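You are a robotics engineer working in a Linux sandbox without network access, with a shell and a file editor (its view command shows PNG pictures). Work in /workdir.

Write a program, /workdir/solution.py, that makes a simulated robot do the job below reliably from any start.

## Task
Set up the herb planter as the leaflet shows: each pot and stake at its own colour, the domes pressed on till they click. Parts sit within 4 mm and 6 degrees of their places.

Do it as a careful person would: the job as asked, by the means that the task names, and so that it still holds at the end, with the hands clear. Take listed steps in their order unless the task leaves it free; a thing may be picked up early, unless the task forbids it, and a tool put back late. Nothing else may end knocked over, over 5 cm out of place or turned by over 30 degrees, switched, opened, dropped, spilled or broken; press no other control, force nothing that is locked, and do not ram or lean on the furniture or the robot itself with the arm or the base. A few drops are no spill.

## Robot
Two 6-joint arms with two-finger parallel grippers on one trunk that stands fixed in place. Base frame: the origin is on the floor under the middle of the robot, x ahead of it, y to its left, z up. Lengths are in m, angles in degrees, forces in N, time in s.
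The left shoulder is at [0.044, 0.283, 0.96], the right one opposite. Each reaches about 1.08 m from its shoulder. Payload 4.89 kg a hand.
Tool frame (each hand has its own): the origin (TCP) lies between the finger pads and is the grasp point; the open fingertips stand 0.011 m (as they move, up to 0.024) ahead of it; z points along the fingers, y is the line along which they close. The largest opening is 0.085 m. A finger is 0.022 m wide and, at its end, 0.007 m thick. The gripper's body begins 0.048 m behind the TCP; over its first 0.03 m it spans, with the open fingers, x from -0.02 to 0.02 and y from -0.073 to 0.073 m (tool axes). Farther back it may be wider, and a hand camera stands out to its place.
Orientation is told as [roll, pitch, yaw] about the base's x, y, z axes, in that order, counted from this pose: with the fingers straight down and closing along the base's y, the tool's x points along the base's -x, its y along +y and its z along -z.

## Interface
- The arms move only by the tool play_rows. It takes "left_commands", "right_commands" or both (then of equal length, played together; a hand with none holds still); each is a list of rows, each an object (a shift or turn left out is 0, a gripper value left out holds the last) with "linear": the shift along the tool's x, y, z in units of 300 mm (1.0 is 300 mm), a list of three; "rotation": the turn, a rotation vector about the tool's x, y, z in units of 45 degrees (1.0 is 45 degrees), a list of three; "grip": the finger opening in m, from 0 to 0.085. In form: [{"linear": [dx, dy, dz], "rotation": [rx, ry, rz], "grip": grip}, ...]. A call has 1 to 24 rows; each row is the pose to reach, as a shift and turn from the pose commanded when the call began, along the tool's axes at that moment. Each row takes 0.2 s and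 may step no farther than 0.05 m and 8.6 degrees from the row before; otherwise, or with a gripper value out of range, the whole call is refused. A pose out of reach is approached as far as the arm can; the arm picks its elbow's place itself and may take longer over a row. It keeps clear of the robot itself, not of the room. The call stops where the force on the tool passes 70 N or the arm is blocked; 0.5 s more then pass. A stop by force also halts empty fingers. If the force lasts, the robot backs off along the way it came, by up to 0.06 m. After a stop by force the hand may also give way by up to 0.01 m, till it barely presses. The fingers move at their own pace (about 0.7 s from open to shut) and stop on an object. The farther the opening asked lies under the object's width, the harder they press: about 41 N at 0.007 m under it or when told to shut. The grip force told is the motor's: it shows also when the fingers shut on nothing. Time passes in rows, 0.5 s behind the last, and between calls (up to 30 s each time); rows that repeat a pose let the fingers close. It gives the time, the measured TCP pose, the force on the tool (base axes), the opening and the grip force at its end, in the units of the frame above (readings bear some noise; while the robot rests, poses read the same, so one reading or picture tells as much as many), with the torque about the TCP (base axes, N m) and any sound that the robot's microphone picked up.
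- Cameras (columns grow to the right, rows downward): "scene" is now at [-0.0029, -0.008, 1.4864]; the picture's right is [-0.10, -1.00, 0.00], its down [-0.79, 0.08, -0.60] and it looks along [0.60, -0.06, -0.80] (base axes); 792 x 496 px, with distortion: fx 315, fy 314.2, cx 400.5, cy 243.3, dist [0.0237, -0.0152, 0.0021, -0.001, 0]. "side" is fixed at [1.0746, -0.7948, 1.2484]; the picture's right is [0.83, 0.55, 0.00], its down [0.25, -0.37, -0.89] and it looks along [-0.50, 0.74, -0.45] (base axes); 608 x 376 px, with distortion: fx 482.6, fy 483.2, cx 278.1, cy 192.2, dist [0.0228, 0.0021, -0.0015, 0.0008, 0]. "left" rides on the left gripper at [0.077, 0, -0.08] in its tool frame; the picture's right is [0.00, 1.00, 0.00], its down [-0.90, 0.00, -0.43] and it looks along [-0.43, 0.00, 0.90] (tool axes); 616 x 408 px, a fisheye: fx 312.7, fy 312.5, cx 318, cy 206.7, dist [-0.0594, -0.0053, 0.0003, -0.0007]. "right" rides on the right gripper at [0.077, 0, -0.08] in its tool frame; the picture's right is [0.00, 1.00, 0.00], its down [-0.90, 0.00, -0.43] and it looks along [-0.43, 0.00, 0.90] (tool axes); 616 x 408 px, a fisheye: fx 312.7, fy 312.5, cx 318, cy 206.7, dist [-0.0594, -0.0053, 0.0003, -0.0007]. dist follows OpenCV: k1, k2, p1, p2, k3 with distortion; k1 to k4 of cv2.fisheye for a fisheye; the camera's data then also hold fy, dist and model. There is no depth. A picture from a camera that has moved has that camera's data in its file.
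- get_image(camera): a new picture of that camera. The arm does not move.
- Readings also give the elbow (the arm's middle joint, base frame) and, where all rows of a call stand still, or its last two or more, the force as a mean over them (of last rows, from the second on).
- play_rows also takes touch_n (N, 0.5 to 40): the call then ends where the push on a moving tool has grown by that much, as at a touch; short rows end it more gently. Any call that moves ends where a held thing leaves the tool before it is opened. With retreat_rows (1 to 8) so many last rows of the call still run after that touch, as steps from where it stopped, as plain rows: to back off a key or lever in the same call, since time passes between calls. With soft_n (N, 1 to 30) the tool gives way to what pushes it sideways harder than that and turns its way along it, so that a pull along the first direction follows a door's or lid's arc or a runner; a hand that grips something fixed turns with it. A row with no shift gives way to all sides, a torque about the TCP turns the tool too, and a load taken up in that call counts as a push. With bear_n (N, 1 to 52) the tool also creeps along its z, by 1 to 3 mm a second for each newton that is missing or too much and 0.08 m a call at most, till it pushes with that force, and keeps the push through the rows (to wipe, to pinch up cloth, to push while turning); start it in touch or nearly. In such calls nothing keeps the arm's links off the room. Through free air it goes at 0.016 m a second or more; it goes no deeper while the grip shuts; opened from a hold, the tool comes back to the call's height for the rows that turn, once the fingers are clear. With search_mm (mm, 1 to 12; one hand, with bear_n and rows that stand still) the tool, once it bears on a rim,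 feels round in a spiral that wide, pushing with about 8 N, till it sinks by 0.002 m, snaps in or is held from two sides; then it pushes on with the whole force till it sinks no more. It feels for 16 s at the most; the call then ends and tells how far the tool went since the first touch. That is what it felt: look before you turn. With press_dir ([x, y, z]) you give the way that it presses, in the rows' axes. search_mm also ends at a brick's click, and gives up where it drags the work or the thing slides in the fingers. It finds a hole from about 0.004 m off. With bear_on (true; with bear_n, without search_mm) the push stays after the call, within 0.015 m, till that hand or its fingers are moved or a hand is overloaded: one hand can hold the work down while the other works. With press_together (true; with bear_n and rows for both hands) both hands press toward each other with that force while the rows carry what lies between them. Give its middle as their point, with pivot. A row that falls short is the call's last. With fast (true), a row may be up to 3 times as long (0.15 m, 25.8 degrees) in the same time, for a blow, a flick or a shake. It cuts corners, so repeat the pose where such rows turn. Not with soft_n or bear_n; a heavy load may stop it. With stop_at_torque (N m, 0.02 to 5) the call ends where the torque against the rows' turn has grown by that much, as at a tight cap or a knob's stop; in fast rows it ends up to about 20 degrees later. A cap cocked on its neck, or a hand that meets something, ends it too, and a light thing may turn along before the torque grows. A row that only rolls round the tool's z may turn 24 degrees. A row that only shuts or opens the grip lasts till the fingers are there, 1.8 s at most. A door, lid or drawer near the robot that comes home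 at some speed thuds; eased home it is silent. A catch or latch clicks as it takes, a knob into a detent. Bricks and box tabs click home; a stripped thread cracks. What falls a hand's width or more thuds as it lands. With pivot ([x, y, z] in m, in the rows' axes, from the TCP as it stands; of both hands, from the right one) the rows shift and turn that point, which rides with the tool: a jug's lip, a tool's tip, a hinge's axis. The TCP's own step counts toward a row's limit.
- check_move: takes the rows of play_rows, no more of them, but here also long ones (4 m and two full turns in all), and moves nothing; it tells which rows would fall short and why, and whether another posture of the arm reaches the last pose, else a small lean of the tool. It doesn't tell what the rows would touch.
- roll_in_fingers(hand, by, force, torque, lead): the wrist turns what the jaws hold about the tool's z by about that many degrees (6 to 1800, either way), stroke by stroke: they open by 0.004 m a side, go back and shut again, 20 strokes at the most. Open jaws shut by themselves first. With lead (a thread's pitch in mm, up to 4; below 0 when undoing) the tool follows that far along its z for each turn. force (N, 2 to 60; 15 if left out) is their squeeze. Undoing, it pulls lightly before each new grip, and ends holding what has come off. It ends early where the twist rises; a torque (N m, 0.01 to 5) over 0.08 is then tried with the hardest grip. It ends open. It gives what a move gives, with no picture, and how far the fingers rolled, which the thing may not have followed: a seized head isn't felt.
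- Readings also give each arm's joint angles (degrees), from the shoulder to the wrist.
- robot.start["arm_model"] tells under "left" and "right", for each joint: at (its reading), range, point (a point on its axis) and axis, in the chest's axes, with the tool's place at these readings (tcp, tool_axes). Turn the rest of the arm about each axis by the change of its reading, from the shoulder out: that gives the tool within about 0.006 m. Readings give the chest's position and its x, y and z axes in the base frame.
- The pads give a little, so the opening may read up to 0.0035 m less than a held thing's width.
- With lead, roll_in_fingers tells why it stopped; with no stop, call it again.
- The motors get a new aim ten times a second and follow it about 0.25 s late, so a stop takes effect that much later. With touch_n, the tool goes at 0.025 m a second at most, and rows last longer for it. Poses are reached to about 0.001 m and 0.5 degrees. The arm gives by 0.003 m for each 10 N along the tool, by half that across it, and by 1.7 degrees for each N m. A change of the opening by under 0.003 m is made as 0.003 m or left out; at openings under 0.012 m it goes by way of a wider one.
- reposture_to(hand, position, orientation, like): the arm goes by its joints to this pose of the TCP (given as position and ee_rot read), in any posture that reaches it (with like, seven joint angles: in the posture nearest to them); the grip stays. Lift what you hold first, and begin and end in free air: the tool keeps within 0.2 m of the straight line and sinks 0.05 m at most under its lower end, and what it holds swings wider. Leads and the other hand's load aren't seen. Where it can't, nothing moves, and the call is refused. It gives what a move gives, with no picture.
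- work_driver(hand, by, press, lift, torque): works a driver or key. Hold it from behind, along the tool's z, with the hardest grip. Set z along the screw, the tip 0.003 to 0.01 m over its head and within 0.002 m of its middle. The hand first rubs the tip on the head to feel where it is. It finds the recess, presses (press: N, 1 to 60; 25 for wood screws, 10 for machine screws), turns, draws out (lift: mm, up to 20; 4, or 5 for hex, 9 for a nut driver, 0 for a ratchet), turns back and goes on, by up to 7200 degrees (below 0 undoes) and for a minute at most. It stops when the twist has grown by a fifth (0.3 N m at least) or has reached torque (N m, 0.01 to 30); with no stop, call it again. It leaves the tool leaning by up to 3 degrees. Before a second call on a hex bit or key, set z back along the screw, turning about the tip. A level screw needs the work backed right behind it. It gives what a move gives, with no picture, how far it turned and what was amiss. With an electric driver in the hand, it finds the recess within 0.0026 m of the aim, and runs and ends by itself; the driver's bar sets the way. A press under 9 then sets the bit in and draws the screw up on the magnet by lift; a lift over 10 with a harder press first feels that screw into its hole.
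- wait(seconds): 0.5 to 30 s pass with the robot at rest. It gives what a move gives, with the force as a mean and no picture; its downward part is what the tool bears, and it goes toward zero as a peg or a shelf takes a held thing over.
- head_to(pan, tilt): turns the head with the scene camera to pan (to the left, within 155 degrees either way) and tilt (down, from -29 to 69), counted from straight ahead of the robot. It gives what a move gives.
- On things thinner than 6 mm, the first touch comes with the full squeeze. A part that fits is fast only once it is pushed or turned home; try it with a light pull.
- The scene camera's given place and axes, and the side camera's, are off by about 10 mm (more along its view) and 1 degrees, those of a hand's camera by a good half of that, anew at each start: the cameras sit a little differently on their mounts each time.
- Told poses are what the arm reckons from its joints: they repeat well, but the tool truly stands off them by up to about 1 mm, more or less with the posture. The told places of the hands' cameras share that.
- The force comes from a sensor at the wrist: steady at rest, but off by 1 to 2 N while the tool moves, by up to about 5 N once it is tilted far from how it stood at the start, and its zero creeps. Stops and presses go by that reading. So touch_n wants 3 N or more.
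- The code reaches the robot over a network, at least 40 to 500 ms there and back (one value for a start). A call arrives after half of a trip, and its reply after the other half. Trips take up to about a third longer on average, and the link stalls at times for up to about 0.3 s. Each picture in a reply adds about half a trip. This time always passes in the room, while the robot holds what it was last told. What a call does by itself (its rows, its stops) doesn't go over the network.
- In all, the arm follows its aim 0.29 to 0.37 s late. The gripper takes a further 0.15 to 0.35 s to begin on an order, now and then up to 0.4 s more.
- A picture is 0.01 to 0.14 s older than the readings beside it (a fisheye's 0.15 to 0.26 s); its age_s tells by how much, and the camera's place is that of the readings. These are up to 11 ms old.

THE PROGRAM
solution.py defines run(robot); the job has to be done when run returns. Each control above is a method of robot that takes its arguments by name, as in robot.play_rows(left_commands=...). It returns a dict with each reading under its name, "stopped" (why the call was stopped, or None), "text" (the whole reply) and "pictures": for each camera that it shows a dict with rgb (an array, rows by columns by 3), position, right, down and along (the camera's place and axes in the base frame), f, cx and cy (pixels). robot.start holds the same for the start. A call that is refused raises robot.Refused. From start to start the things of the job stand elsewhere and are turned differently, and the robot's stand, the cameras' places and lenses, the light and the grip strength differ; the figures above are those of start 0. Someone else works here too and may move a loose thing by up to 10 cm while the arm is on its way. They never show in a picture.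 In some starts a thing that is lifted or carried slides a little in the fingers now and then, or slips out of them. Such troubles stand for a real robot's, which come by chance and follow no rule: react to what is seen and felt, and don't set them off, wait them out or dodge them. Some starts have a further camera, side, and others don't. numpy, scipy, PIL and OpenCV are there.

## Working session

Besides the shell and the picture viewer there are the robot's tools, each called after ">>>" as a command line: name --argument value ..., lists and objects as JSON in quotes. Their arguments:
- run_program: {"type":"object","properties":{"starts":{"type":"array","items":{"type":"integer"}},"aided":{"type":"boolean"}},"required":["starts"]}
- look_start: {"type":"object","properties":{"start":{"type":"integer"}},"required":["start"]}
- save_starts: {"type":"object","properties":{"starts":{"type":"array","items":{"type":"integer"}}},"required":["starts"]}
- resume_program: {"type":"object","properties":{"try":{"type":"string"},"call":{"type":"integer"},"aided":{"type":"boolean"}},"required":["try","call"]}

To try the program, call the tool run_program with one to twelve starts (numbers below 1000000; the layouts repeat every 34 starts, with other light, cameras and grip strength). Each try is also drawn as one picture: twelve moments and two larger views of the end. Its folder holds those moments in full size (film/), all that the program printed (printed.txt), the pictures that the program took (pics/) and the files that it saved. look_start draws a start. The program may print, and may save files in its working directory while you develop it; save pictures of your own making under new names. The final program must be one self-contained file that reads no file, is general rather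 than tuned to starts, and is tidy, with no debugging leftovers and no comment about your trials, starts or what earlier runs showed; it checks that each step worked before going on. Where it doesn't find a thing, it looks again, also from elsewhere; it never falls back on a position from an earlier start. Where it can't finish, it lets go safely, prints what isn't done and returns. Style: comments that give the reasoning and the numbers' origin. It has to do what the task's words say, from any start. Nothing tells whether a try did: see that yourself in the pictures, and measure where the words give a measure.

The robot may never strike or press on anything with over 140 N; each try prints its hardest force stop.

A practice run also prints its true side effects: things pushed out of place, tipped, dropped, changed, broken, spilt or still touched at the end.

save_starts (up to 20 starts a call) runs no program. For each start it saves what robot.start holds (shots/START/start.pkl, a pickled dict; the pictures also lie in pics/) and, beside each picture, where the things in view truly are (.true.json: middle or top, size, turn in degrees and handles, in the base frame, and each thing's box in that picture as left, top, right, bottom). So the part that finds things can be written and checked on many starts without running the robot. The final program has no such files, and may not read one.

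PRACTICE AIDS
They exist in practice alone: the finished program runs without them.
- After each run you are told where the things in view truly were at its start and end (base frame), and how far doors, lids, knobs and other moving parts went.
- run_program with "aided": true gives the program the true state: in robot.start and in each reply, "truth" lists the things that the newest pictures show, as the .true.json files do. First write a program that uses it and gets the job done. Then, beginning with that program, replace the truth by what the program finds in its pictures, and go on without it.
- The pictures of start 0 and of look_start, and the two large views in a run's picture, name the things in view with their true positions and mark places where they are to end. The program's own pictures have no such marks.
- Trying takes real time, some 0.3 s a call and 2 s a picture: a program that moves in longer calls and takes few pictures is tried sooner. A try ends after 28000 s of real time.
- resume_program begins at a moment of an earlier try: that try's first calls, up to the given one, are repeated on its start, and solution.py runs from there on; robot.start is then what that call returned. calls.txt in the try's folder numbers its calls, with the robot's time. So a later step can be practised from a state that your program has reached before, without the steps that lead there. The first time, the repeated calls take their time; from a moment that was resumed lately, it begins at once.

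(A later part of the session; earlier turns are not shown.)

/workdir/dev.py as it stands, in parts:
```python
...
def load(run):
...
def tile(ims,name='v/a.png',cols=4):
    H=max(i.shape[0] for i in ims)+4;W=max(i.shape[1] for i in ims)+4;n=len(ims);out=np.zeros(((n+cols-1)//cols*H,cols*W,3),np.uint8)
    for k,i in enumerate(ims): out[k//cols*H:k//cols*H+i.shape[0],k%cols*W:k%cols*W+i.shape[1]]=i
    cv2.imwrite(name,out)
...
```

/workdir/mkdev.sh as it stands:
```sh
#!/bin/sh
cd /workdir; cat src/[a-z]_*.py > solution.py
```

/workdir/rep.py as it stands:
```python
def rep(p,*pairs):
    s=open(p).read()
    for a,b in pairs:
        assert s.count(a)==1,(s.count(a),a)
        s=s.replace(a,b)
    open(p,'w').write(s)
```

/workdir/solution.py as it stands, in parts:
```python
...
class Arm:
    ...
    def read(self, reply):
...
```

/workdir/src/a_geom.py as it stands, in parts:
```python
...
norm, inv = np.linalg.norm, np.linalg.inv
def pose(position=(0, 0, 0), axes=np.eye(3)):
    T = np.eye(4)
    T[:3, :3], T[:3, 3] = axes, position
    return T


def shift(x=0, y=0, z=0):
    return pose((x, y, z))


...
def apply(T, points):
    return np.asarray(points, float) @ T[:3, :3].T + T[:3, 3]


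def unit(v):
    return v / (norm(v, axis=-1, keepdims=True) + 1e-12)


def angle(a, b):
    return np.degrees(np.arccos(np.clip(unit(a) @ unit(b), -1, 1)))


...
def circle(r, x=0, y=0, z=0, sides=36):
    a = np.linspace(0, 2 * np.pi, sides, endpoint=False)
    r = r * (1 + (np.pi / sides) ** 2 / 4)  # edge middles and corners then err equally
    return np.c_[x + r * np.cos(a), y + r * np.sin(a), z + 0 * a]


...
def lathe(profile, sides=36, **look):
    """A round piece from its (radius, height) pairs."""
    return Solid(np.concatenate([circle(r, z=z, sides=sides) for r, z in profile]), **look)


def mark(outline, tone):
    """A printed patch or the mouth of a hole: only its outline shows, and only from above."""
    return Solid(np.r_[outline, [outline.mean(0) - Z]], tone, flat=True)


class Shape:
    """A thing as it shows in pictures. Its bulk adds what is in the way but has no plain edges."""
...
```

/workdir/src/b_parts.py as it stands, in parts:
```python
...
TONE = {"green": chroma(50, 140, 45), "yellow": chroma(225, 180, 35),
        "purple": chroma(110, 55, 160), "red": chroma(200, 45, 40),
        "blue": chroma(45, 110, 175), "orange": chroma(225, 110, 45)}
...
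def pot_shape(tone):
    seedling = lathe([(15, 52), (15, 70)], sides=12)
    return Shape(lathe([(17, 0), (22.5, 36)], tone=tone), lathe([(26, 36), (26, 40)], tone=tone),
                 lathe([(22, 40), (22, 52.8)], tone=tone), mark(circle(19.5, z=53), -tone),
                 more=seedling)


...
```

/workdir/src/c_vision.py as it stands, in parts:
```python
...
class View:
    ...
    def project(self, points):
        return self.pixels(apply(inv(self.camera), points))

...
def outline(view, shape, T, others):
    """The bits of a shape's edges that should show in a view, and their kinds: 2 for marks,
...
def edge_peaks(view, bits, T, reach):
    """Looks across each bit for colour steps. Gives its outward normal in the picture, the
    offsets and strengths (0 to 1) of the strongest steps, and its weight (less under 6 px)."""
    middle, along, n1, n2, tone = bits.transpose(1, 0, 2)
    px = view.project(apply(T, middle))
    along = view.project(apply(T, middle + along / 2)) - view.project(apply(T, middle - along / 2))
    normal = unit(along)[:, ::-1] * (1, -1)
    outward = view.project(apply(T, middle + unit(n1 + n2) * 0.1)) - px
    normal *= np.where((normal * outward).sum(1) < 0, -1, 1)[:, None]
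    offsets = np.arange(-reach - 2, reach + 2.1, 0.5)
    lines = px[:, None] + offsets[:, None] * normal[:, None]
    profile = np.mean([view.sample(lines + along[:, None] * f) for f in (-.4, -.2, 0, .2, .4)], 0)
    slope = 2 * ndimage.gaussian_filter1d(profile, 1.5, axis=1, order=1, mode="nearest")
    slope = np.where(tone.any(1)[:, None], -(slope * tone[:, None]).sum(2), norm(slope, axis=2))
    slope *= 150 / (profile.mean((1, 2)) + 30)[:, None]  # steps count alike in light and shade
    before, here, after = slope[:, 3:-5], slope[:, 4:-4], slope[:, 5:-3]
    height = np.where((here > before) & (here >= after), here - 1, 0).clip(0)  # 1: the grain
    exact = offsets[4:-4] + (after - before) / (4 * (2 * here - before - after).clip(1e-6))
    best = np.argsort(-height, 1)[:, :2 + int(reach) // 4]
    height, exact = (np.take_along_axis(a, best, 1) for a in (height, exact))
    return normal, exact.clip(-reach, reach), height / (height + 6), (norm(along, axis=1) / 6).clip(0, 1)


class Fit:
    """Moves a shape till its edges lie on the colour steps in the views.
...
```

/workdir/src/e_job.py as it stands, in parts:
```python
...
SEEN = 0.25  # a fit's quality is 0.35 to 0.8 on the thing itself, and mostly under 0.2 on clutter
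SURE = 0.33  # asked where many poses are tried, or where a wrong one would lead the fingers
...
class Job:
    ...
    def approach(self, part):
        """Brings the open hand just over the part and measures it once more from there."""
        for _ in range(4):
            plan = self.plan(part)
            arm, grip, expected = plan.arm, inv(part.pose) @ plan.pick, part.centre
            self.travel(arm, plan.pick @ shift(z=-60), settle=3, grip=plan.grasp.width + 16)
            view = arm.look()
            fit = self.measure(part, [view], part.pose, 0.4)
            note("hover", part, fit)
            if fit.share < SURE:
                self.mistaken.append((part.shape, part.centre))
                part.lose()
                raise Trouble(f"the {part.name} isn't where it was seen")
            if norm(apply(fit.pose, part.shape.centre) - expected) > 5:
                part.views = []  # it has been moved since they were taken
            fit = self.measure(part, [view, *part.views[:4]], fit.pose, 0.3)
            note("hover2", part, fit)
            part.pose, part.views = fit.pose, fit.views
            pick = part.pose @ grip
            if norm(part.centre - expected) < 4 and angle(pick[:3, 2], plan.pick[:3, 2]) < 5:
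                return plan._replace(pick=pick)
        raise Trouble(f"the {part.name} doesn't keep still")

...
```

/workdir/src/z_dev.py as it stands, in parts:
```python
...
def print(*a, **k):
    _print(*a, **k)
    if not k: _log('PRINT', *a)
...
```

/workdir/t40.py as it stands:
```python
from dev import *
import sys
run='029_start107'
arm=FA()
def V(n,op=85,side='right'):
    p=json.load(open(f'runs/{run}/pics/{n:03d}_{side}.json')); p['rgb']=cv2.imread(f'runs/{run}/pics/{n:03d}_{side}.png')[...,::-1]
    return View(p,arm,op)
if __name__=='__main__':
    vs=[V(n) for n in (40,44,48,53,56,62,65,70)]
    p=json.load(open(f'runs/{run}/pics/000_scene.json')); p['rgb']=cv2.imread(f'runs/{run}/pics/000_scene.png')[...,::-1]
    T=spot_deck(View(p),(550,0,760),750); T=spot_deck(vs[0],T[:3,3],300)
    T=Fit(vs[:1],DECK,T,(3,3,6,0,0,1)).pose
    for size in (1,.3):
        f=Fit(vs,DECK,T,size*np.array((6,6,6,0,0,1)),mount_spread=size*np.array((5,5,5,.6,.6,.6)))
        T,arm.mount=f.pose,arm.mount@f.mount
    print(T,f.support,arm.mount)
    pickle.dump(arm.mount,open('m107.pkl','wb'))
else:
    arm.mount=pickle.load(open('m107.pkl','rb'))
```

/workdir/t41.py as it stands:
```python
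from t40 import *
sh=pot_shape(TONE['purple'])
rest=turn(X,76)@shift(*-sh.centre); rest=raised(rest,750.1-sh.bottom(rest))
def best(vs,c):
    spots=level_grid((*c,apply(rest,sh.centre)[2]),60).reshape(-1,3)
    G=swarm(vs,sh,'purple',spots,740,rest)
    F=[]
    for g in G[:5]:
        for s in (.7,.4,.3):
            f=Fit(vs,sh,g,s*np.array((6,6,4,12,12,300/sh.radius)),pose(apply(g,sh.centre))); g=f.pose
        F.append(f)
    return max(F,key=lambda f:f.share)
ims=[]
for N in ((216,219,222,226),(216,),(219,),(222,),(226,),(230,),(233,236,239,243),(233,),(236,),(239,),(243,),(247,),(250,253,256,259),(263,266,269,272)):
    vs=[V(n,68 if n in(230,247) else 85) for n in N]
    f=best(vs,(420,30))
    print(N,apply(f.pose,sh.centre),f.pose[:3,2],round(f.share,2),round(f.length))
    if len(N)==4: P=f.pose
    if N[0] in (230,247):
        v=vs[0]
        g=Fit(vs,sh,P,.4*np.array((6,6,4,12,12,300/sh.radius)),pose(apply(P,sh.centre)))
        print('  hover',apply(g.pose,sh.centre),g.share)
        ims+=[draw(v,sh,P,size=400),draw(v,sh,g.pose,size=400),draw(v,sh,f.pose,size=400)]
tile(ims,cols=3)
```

```bash
cd /workdir && cat > t43.py <<'E'
from t40 import *
sh=pot_shape(TONE['purple'])
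ax=unit(np.array([.82,.51,.24])); x=unit(np.cross(Z,ax)); R=np.c_[x,np.cross(ax,x),ax]
P=pose((405.5,38.5,773.6),R)@shift(*-sh.centre)
def pic(v,sh,T,size=520):
    bits,kind=outline(v,sh,T,()); n,off,st,sz=edge_peaks(v,bits,T,3)
    c=v.project(apply(T,sh.points)); lo=np.maximum(c.min(0)-10,0).astype(int); hi=(c.max(0)+10).astype(int); z=size/max(hi-lo)
    im=cv2.resize(v.rgb[lo[1]:hi[1],lo[0]:hi[0],::-1].clip(0,255).astype(np.uint8),None,fx=z,fy=z,interpolation=cv2.INTER_CUBIC)
    px=v.project(apply(T,bits[:,0]))
    for p,nn,o,s,k in zip(px,n,off,st,kind):
        if not k: continue
        a=((p-lo+.5)*z-.5); b=((p+nn*o[0]-lo+.5)*z-.5)
        cv2.line(im,tuple(a.astype(int)),tuple(b.astype(int)),(255,255,0),1); cv2.circle(im,tuple(b.astype(int)),2,(0,255,255) if k==1 else (0,255,0),-1)
        cv2.putText(im,f'{s[0]*10:.0f}',tuple((a+nn*16*(1 if k==1 else -1)-(4,-4)).astype(int)),0,.4,(255,255,255))
    for k in (1,2): print(k,(sz*(kind==k)).sum().round(),'strength',np.average(st[:,0],weights=sz*(kind==k)+1e-9).round(2),'mean off',np.average(off[:,0],weights=sz*(kind==k)*st[:,0]+1e-9).round(2))
    return im
if __name__=='__main__':
    vs=[V(n) for n in (230,247,216,219,222,203)]
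    P=Fit(vs[:5],sh,P,(1,1,1,2,2,2)).pose
    tile([pic(v,sh,P) for v in vs[:5]],cols=3)
E
python t43.py
```

```text
1 52.0 strength 0.5 mean off 0.05
2 25.0 strength 0.46 mean off -1.22
1 52.0 strength 0.5 mean off -0.14
2 25.0 strength 0.48 mean off -1.36
1 40.0 strength 0.54 mean off 0.02
2 20.0 strength 0.56 mean off -0.74
1 41.0 strength 0.53 mean off -0.05
2 18.0 strength 0.47 mean off -1.21
1 42.0 strength 0.67 mean off 0.17
2 4.0 strength 0.0 mean off -0.16
```

View /workdir/v/a.png

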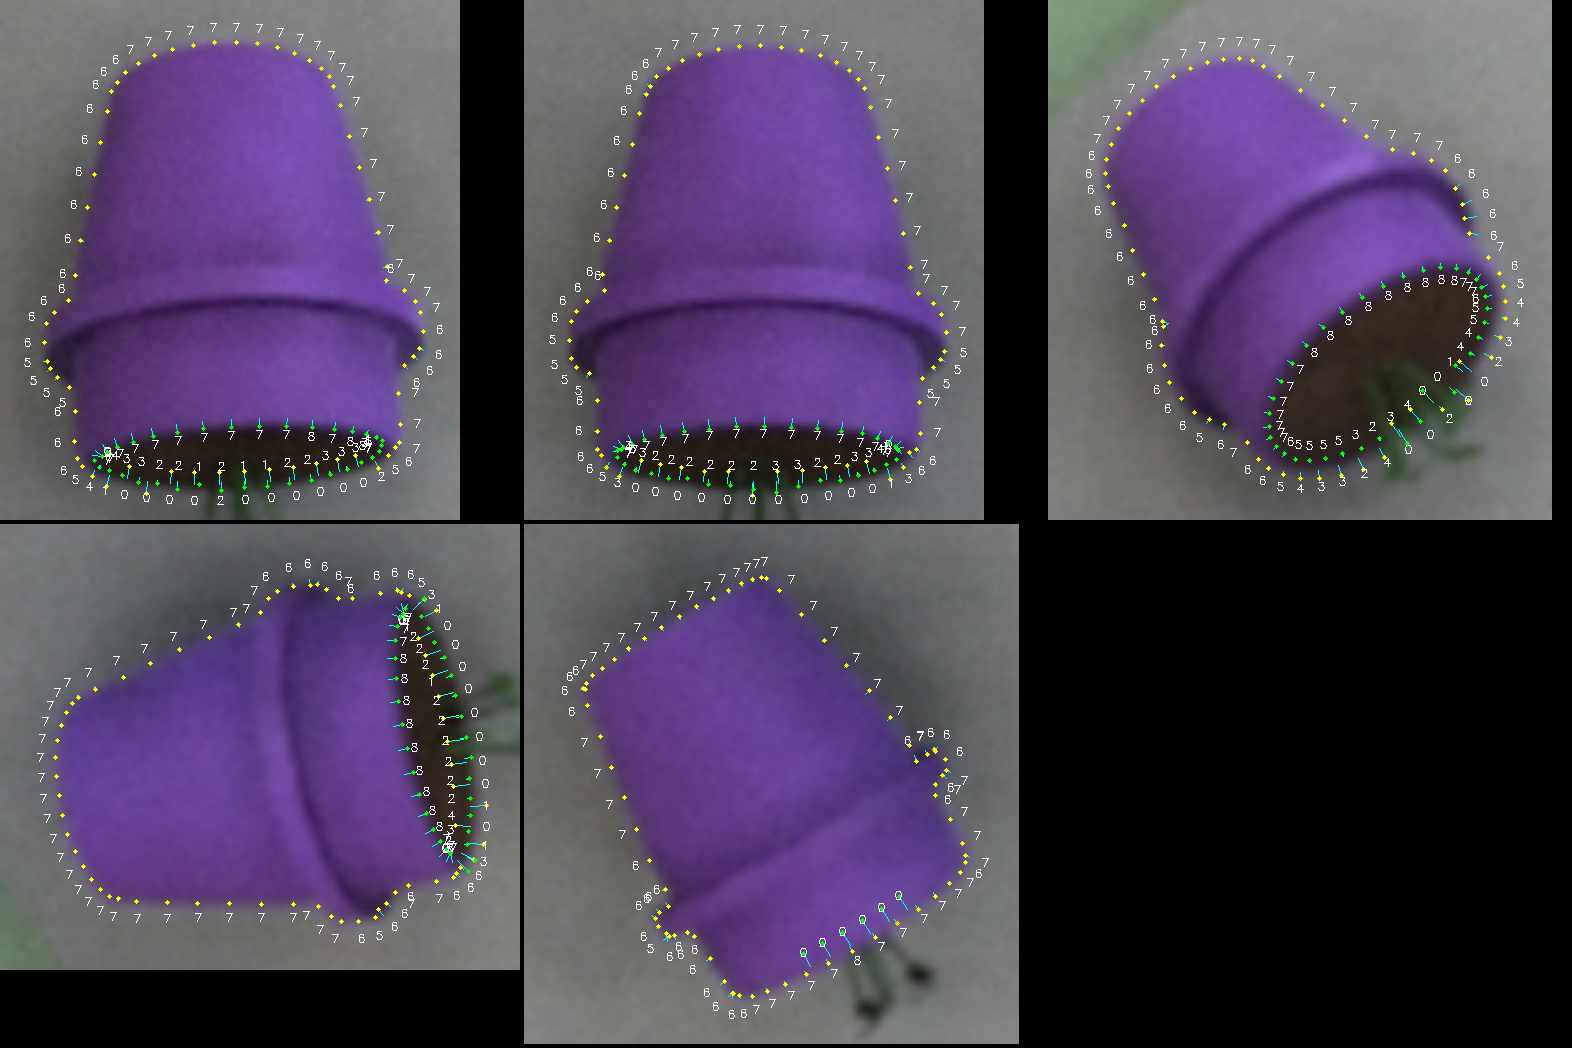

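```bash
cd /workdir && cat src/a_geom.py | sed -n 55,155p; cat t32.py t33.py t31.py; grep -l "pot.* t\(7\|8\|10\)[0-9]\.[0-9] y.*sh0\.[3-9]" runs/*/log.txt
```

```text
def angle(a, b):
    return np.degrees(np.arccos(np.clip(unit(a) @ unit(b), -1, 1)))


# The tool with its fingers straight down, closing along y; its camera is then on the -x side.
DOWN = turn(Y, 180)


class Solid:
    """A convex piece of a thing: its bounding planes, and its edges cut into short bits.

    tone is the direction in RGB in which the piece differs from what lies round it, if known.
    """

    def __init__(self, corners, tone=(0, 0, 0), flat=False):
        corners = np.array(corners, float)
        hull = ConvexHull(corners)
        normals = hull.equations[:, :3]
        self.planes, self.flat = np.unique(hull.equations.round(5), axis=0), flat
        bits = []
        for face, neighbours in enumerate(hull.neighbors):
            for k, other in enumerate(neighbours):
                if other > face and normals[face] @ normals[other] < 0.9999:
                    a, b = corners[np.delete(hull.simplices[face], k)]
                    n = int(np.ceil(norm(b - a) / 6))
                    bits += [(a + (b - a) * (i + 0.5) / n, (b - a) / n, normals[face],
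                              normals[other], tone) for i in range(n)]
        self.bits = np.array(bits, float)

    def distance(self, points):
        """Never more than the true distance of each point; below zero inside."""
        return (points @ self.planes[:, :3].T + self.planes[:, 3]).max(1)

    def hides(self, points, eye, grow):
        """Whether the solid, grown by so much, lies between each point and the eye."""
        outside = points @ self.planes[:, :3].T + self.planes[:, 3] - grow
        rate = (eye - points) @ self.planes[:, :3].T + 1e-9
        cross = -outside / rate
        enter = np.where(rate < 0, cross, 0).max(1).clip(0)
        return enter < np.where(rate > 0, cross, 1).min(1).clip(None, 1)


def box(xs, ys, zs, **look):
    return Solid(list(itertools.product(xs, ys, zs)), **look)


def circle(r, x=0, y=0, z=0, sides=36):
    a = np.linspace(0, 2 * np.pi, sides, endpoint=False)
    r = r * (1 + (np.pi / sides) ** 2 / 4)  # edge middles and corners then err equally
    return np.c_[x + r * np.cos(a), y + r * np.sin(a), z + 0 * a]


def oblong(width, depth, x=0, y=0, z=0):
    return np.array([(x + i * width / 2, y + j * depth / 2, z) for i in (-1, 1) for j in (-1, 1)])


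def lathe(profile, sides=36, **look):
    """A round piece from its (radius, height) pairs."""
    return Solid(np.concatenate([circle(r, z=z, sides=sides) for r, z in profile]), **look)


def mark(outline, tone):
    """A printed patch or the mouth of a hole: only its outline shows, and only from above."""
    return Solid(np.r_[outline, [outline.mean(0) - Z]], tone, flat=True)


class Shape:
    """A thing as it shows in pictures. Its bulk adds what is in the way but has no plain edges."""

    def __init__(self, *solids, more=None):
        self.bulk = Shape(*solids, more) if more else self
        self.solids = [s for s in solids if not s.flat]
        self.bits = np.concatenate([s.bits for s in solids])
        self.printed = np.concatenate([np.full(len(s.bits), s.flat) for s in solids])
        self.points = self.bits[:, 0]
        self.cores = np.array([s.bits[:, 0].mean(0) for s in self.solids])
        self.centre = (self.points.min(0) + self.points.max(0)) / 2
        self.radius = norm(self.points - self.centre, axis=1).max()
        # How far it reaches from each of its axes, which tells how much a turn shows.
        self.spans = np.array([norm(np.cross(self.points - self.centre, a), axis=1).max() for a in (X, Y, Z)])

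    def distance(self, points):
        return np.min([s.distance(points) for s in self.solids], 0)

    def hides(self, points, eye, grow):
        return np.any([s.hides(points, eye, grow) for s in self.solids], 0)

    def bottom(self, T):
        return apply(T, self.points)[:, 2].min()


def gap(a, Ta, b, Tb):
    """About how far two shapes are apart; below zero where they overlap."""
    a, b, move = a.bulk, b.bulk, inv(Tb) @ Ta
    if b.distance(apply(move, [a.centre]))[0] > a.radius + 10:
        return np.inf
    return min(b.distance(apply(move, np.r_[a.points[::2], a.cores])).min(),
               a.distance(apply(inv(move), b.points[::3])).min())


# replay the hunts of a run after a slip: RUN CALL(trouble) then view ranges
from t31 import *
def replay(run,call,groups):
    d,j,P,K,ev=state(run,call); part=P[ev['part']]; part.pose=None; part.placed=False
    first=[e for e in d['events'] if e['what']=='plan'][0]
    fo=[e for e in d['events'] if e['what']=='found' and e['part']!='tank'][0]
    j.before=d['v'][range(fo['shot']-7,fo['shot']+1)]; part.origin=first['poses'][part.name]
    for idx in groups:
        views=d['v'][idx]; part.pose=None
        c=np.mean([v.camera[:3,3]+v.camera[:3,2]*(j.board-v.camera[2,3])/v.camera[2,2] for v in views],0)
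        got=[]
        def note(w,p,f=None,*a):
            if w=='candidate' and f.share>SURE and f.length>25 and j.free(p,f.pose,3):
                got.append((round(float((f.share-GONE)*f.length**.5),1),'like'*int(j.likeness(p,f)),apply(inv(K)@f.pose,p.shape.centre).round().astype(int).tolist()))
            if w=='found': print('   FOUND',round(f.share,2),round(f.length),f.pose[2,:3],terr(p,f.pose,d['shots'][idx[0]]['truth'],K)[0])
        Job.hunt.__globals__['note']=note
        t=time.time(); print(run,part.name,idx); j.hunt(part,views,c,220)
        u=[]
        for g in sorted(got,reverse=True):
            if not any(norm(np.subtract(g[2],h[2]))<8 for h in u): u.append(g)
        print(f'   {time.time()-t:.0f}s',u[:5],flush=True)
if __name__=='__main__':
    replay('027_start21',389,(range(77,81),range(81,85),range(93,97),range(101,105)))
# replay every hunt after a slip in the given runs
from t32 import *
for run in sys.argv[1:]:
    d=pickle.load(open(f'runs/{run}/dev.pkl','rb')); E=d['events']; seen=0
    for i,e in enumerate(E[:-1]):
        if e['what']=='trouble' and e['poses'][e['part']] is None:
            s=[x for x in E[i:] if x['what']=='searching'][0]
            if s['shot']-e['shot']==4 and seen<3:
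                seen+=1
                try: replay(run,e['call'],[range(e['shot']+1,s['shot']+1)])
                except Exception as x: print(run,'failed',repr(x))
# state at an event; which grasps have room where the part lies
from dev import *
import sys
def state(run,call):
    d=load(run); j=fakejob(d); P={p.name:p for p in j.parts}
    first=[e for e in d['events'] if e['what']=='plan'][0]; ev=[e for e in d['events'] if e['call']<=call][-1]
    j.board=ev['board']; j.kit=first['poses']['tank']; K=ev['K']
    j.holders=[first['poses'][p.name] for p in j.parts if p.holder]
    j.spots=[apply(first['poses'][p.name],p.shape.centre)[:2] for p in j.parts if 0 in p.stands and first['poses'][p.name] is not None and abs(first['poses'][p.name][2,3]-j.board)<3]
    for n,T in ev['poses'].items(): P[n].pose=T
    for p in j.parts: p.placed=p is j.tank or p.sits()
    Arm.can=lambda *a:True; Job.park=lambda *a:None
    return d,j,P,K,ev
if __name__=='__main__':
    d,j,P,K,ev=state(sys.argv[1],int(sys.argv[2])); part=P[ev['part']]; print(part.name,show(part.pose,K))
    for g in part.grasps:
        for arm in j.arms:
            tools=np.array([part.pose@t@g.tool for t in part.twins]); lean=angle(tools[:,:3,2],-Z); tools=tools[lean<60]
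            if len(tools): print(arm.side,g.tool[:3,3],g.width,'strain',arm.strain(tools),'room',[round(j.room(arm,T,g.width+16,part),1) for T in tools], 'goal',j.reach(arm,part,g,[part.goal],g.width+7)[0])
runs/019_start31/log.txt
runs/023_start15/log.txt
runs/023_start9/log.txt
runs/024_start21/log.txt
runs/026_start21/log.txt
runs/027_start31/log.txt
```

```bash
cd /workdir && cat > t44.py <<'E'
from t40 import *
import re
# cases: (colour, views, pose)
def cases():
    out=[]
    for run in ('023_start15','023_start9','024_start21','026_start21','024_start17','024_start25','024_start26'):
        d=load(run); seen=[]
        for e in d['events']:
            if e['what'] in('found','hover2') and e['part'].endswith('pot') and not e['part'].startswith('dome') and 'pose' in e and angle(e['pose'][:3,2],Z)>30 and e['share']>.3:
                out.append((run,e['part'].split()[0],d['v'][[i for i in e['views'] if i>=0]],e['pose']))
    sh=pot_shape(TONE['purple'])
    ax=unit(np.array([.82,.51,.24])); x=unit(np.cross(Z,ax)); R=np.c_[x,np.cross(ax,x),ax]
    P=pose((405.5,38.5,773.6),R)@shift(*-sh.centre)
    out.append(('107','purple',[V(n) for n in (216,219,222,226)],P)); out.append(('107h','purple',[V(230,68)],P)); out.append(('107h','purple',[V(247,68)],P))
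    return out
def mk(tone,z=53,r=19.5,solid=False,top=52.8):
    S=[lathe([(17, 0), (22.5, 36)], tone=tone), lathe([(26, 36), (26, 40)], tone=tone),lathe([(22, 40), (22, top)], tone=tone), mark(circle(r, z=z), -tone)]
    if solid: S.append(lathe([(r,top-1),(r,z-.1)]))
    return Shape(*S)
if __name__=='__main__':
    C=cases(); print([(c[0],c[1],len(c[2])) for c in C])
    for kw in (dict(),dict(z=53.5),dict(z=54),dict(z=54.5),dict(z=53.5,solid=1),dict(z=54,solid=1),dict(z=54,r=20,solid=1),dict(z=54,top=53.5),dict(z=54,top=53.5,r=20)):
        s=[]
        for run,col,vs,P in C:
            sh=mk(TONE[col],**kw); f=Fit(vs,sh,P,(1,1,1,2,2,2)); s.append(f.share)
        print(kw,np.array(s),np.mean(s).round(3))
E
python t44.py
```

```text
[('023_start15', 'green', 4), ('023_start15', 'green', 5), ('023_start15', 'yellow', 4), ('023_start15', 'yellow', 5), ('023_start9', 'red', 4), ('024_start21', 'yellow', 4), ('026_start21', 'yellow', 1), ('107', 'purple', 4), ('107h', 'purple', 1), ('107h', 'purple', 1)]
{} [0.43 0.44 0.5  0.47 0.47 0.5  0.7  0.37 0.29 0.29] 0.444
{'z': 53.5} [0.47 0.47 0.49 0.47 0.48 0.5  0.73 0.38 0.36 0.37] 0.473
{'z': 54} [0.48 0.48 0.51 0.5  0.48 0.5  0.74 0.4  0.39 0.4 ] 0.488
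{'z': 54.5} [0.47 0.47 0.51 0.5  0.47 0.5  0.73 0.39 0.38 0.37] 0.479
{'z': 53.5, 'solid': 1} [0.46 0.47 0.51 0.5  0.5  0.5  0.73 0.4  0.41 0.41] 0.49
{'z': 54, 'solid': 1} [0.47 0.47 0.53 0.55 0.53 0.54 0.74 0.46 0.5  0.5 ] 0.529
{'z': 54, 'r': 20, 'solid': 1} [0.44 0.42 0.53 0.54 0.52 0.54 0.62 0.46 0.5  0.5 ] 0.509
{'z': 54, 'top': 53.5} [0.49 0.49 0.57 0.54 0.54 0.55 0.73 0.43 0.39 0.4 ] 0.513
{'z': 54, 'top': 53.5, 'r': 20} [0.44 0.44 0.54 0.51 0.52 0.54 0.69 0.42 0.38 0.38] 0.486
```

```bash
cd /workdir && cat > t45.py <<'E'
from t44 import *
C=cases()
S=[]
for run in ('027_start10','027_start32','024_start27','027_start3','023_start13'):
    d=load(run)
    for e in d['events']:
        if e['what'] in('found','hover','hover2') and e['part'].endswith('pot') and not e['part'].startswith('dome') and angle(e['pose'][:3,2],Z)<10 and e['share']>.3:
            tr=[t for i in e['views'] for t in d['shots'][i]['truth'] or [] if t['name'].startswith(NAMES[e['part'].split()[0]]+' seed')]
            if tr: S.append((e['what'],e['part'].split()[0],d['v'][e['views']],e['pose'],np.multiply(tr[0]['centre'],1e3)))
print(len(S))
for kw in (dict(),dict(z=54,solid=1),dict(z=54,solid=1,top=53),dict(z=54,solid=1,top=53.3),dict(z=54.3,solid=1,top=53.3),dict(z=54,r=19.2,solid=1,top=53),dict(z=54.5,r=19.2,solid=1,top=53)):
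    s=[Fit(vs,mk(TONE[col],**kw),P,(1,1,1,2,2,2)).share for run,col,vs,P in C]
    print(kw,np.array(s),np.mean(s).round(3))
    for w in ('found','hover','hover2'):
        F=[(Fit(vs,mk(TONE[col],**kw),P,.4*np.array((6,6,4,3,3,9))),c) for x,col,vs,P,c in S if x==w]
        E=np.array([apply(f.pose,(0,0,35))-c for f,c in F])
        print('    ',w,'share %.3f'%np.mean([f.share for f,_ in F]),E.mean(0),E.std(0),'tilt %.2f'%np.mean([angle(f.pose[:3,2],Z) for f,_ in F]))
E
python t45.py
```

```text
60
{} [0.43 0.44 0.5  0.47 0.47 0.5  0.7  0.37 0.29 0.29] 0.444
     found share 0.539 [-0.43 -0.11 -0.  ] [0.31 0.46 0.8 ] tilt 0.75
     hover share 0.670 [-0.37  0.1  -0.2 ] [0.35 0.4  0.71] tilt 0.82
     hover2 share 0.587 [-0.52 -0.04  0.38] [0.24 0.42 0.46] tilt 0.63
{'z': 54, 'solid': 1} [0.47 0.47 0.53 0.55 0.53 0.54 0.74 0.46 0.5  0.5 ] 0.529
     found share 0.523 [-0.44 -0.1  -0.16] [0.3  0.47 0.84] tilt 0.77
     hover share 0.623 [-0.2   0.22 -0.91] [0.34 0.38 0.53] tilt 0.48
     hover2 share 0.556 [-0.49 -0.02 -0.04] [0.24 0.41 0.42] tilt 0.54
{'z': 54, 'solid': 1, 'top': 53} [0.47 0.48 0.54 0.55 0.54 0.53 0.74 0.45 0.49 0.49] 0.528
     found share 0.527 [-0.44 -0.1  -0.22] [0.31 0.47 0.83] tilt 0.76
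     hover share 0.634 [-0.2   0.22 -0.98] [0.34 0.38 0.51] tilt 0.53
     hover2 share 0.562 [-0.5  -0.02 -0.09] [0.24 0.42 0.42] tilt 0.57
{'z': 54, 'solid': 1, 'top': 53.3} [0.48 0.48 0.55 0.55 0.55 0.55 0.73 0.45 0.44 0.44] 0.521
     found share 0.533 [-0.44 -0.1  -0.3 ] [0.31 0.46 0.82] tilt 0.76
     hover share 0.647 [-0.21  0.21 -1.06] [0.34 0.38 0.48] tilt 0.61
     hover2 share 0.571 [-0.5  -0.02 -0.18] [0.24 0.42 0.41] tilt 0.60
{'z': 54.3, 'solid': 1, 'top': 53.3} [0.48 0.48 0.56 0.56 0.55 0.54 0.74 0.46 0.5  0.49] 0.538
     found share 0.526 [-0.44 -0.1  -0.41] [0.31 0.46 0.82] tilt 0.71
     hover share 0.630 [-0.18  0.23 -1.25] [0.34 0.39 0.5 ] tilt 0.46
     hover2 share 0.559 [-0.49 -0.01 -0.34] [0.24 0.41 0.42] tilt 0.50
{'z': 54, 'r': 19.2, 'solid': 1, 'top': 53} [0.49 0.48 0.55 0.55 0.54 0.54 0.66 0.45 0.48 0.48] 0.522
     found share 0.550 [-0.42 -0.09 -0.22] [0.32 0.46 0.64] tilt 0.57
     hover share 0.660 [-0.47  0.03 -0.01] [0.32 0.39 0.38] tilt 0.27
     hover2 share 0.587 [-0.48 -0.01  0.04] [0.24 0.4  0.43] tilt 0.27
{'z': 54.5, 'r': 19.2, 'solid': 1, 'top': 53} [0.5  0.49 0.56 0.57 0.53 0.55 0.7  0.47 0.51 0.51] 0.538
     found share 0.538 [-0.42 -0.09 -0.44] [0.33 0.46 0.63] tilt 0.52
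     hover share 0.642 [-0.42  0.06 -0.33] [0.33 0.39 0.36] tilt 0.44
     hover2 share 0.571 [-0.45  0.01 -0.25] [0.25 0.4  0.42] tilt 0.37
```

```bash
cd /workdir && sed -i 's/^for kw in .*/for kw in (dict(z=54,r=19,solid=1,top=53),dict(z=54.2,r=19.1,solid=1,top=53),dict(z=54.2,r=19.25,solid=1,top=53.2),dict(z=54,r=18.8,solid=1,top=53)):/' t45.py && python t45.py
```

```text
60
{'z': 54, 'r': 19, 'solid': 1, 'top': 53} [0.49 0.47 0.55 0.55 0.54 0.54 0.57 0.45 0.47 0.46] 0.51
     found share 0.556 [-0.4  -0.06 -0.2 ] [0.36 0.48 0.58] tilt 0.48
     hover share 0.637 [-0.63 -0.08  0.58] [0.33 0.42 0.37] tilt 0.55
     hover2 share 0.582 [-0.46  0.    0.09] [0.24 0.4  0.47] tilt 0.49
{'z': 54.2, 'r': 19.1, 'solid': 1, 'top': 53} [0.49 0.48 0.56 0.56 0.54 0.55 0.63 0.47 0.5  0.5 ] 0.528
     found share 0.549 [-0.4  -0.06 -0.3 ] [0.36 0.48 0.61] tilt 0.50
     hover share 0.650 [-0.53 -0.02  0.17] [0.33 0.41 0.35] tilt 0.47
     hover2 share 0.582 [-0.46  0.01 -0.04] [0.24 0.4  0.44] tilt 0.42
{'z': 54.2, 'r': 19.25, 'solid': 1, 'top': 53.2} [0.49 0.49 0.56 0.56 0.55 0.55 0.68 0.46 0.49 0.49] 0.531
     found share 0.547 [-0.42 -0.09 -0.36] [0.33 0.46 0.65] tilt 0.58
     hover share 0.659 [-0.41  0.07 -0.36] [0.33 0.39 0.37] tilt 0.24
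     hover2 share 0.584 [-0.47 -0.   -0.15] [0.24 0.4  0.42] tilt 0.27
{'z': 54, 'r': 18.8, 'solid': 1, 'top': 53} [0.48 0.45 0.56 0.55 0.54 0.55 0.48 0.45 0.46 0.44] 0.497
     found share 0.551 [-0.4  -0.05 -0.2 ] [0.37 0.48 0.55] tilt 0.45
     hover share 0.587 [-0.75 -0.17  1.03] [0.34 0.46 0.44] tilt 0.94
     hover2 share 0.560 [-0.45  0.01  0.07] [0.25 0.4  0.53] tilt 0.76
```

```bash
cd /workdir && cat > t46.py <<'E'
from t44 import *
D=[]
for run in ('027_start10','027_start32','024_start27','027_start3','023_start13','027_start4','027_start7'):
    d=load(run)
    for e in d['events']:
        if e['what']=='held' and e['part'].endswith('pot') and not e['part'].startswith('dome'):
            col=e['part'].split()[0]; v=d['v'][e['views']]; g=e['tool']@e['held']; r=[]
            for kw in (dict(),dict(z=54,r=19.25,solid=1,top=53)):
                f,s=(Fit(v,mk(TONE[col],**kw),g,sp,e['tool'],(),toned=False) for sp in ((0.7, 0.3, 0.7, 0.2, 0.7, 0.5), (4, 0.3, 4, 0.3, 6, 1)))
                r+=[f.share,s.share,*(inv(e['tool'])@f.pose-e['held'])[:3,3],*(inv(e['tool'])@s.pose-e['held'])[:3,3]]
            D.append(r)
D=np.array(D); print(len(D))
for a in (D[:,:8],D[:,8:]): print(np.median(a,0),a.std(0))
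E
python t46.py
```

```text
28
[ 0.48  0.48  0.43  0.12 -0.25  0.7   0.13 -0.39] [0.07 0.06 0.44 0.15 0.52 0.54 0.18 0.96]
[ 0.5   0.49 -0.06  0.15  0.13 -0.09  0.17 -0.81] [0.08 0.08 0.46 0.15 0.41 0.47 0.18 0.77]
```

```bash
cd /workdir && python - <<'E'
from rep import rep
rep('src/b_parts.py',('''    seedling = lathe([(15, 52), (15, 70)], sides=12)
    return Shape(lathe([(17, 0), (22.5, 36)], tone=tone), lathe([(26, 36), (26, 40)], tone=tone),
                 lathe([(22, 40), (22, 52.8)], tone=tone), mark(circle(19.5, z=53), -tone),
                 more=seedling)
''','''    soil, seedling = lathe([(19.25, 52), (19.25, 53.9)]), lathe([(15, 52), (15, 70)], sides=12)
    return Shape(lathe([(17, 0), (22.5, 36)], tone=tone), lathe([(26, 36), (26, 40)], tone=tone),
                 lathe([(22, 40), (22, 53)], tone=tone), soil, mark(circle(19.25, z=54), -tone),
                 more=seedling)
'''))
rep('src/e_job.py',('''            if fit.share < SURE:
                self.mistaken''','''            # Clutter passes more easily for a part that has no colour of its own.
            if fit.share < (SEEN if part.cue in TONE else SURE):
                self.mistaken'''))
E
python t41.py | head -20; ./mkdev.sh; python -c "import ast;ast.parse(open('solution.py').read())"
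```

```text
(216, 219, 222, 226) [406.09  38.74 773.66] [0.82 0.51 0.25] 0.45 238
(216,) [406.57  38.62 774.19] [0.82 0.51 0.26] 0.4 60
(219,) [406.14  38.87 774.2 ] [0.82 0.52 0.24] 0.48 64
(222,) [405.35  38.89 775.72] [0.82 0.52 0.26] 0.47 54
(226,) [405.77  38.41 774.85] [0.82 0.51 0.25] 0.44 60
(230,) [406.03  38.71 773.59] [0.82 0.52 0.25] 0.48 80
  hover [406.03  38.71 773.61] 0.4837305989162425
(233, 236, 239, 243) [406.1   38.86 773.88] [0.82 0.51 0.25] 0.46 228
(233,) [406.65  38.69 774.6 ] [0.82 0.51 0.26] 0.42 63
(236,) [406.02  39.06 774.23] [0.82 0.52 0.25] 0.5 61
(239,) [405.54  39.3  775.55] [0.81 0.52 0.26] 0.46 53
(243,) [405.91  38.39 775.23] [0.82 0.51 0.26] 0.47 51
(247,) [406.2   38.79 773.3 ] [0.82 0.52 0.25] 0.47 82
  hover [406.22  38.79 773.41] 0.4804852986511894
(250, 253, 256, 259) [406.09  38.89 773.97] [0.82 0.51 0.25] 0.45 233
(263, 266, 269, 272) [405.88  38.98 773.73] [0.82 0.51 0.25] 0.44 234
```

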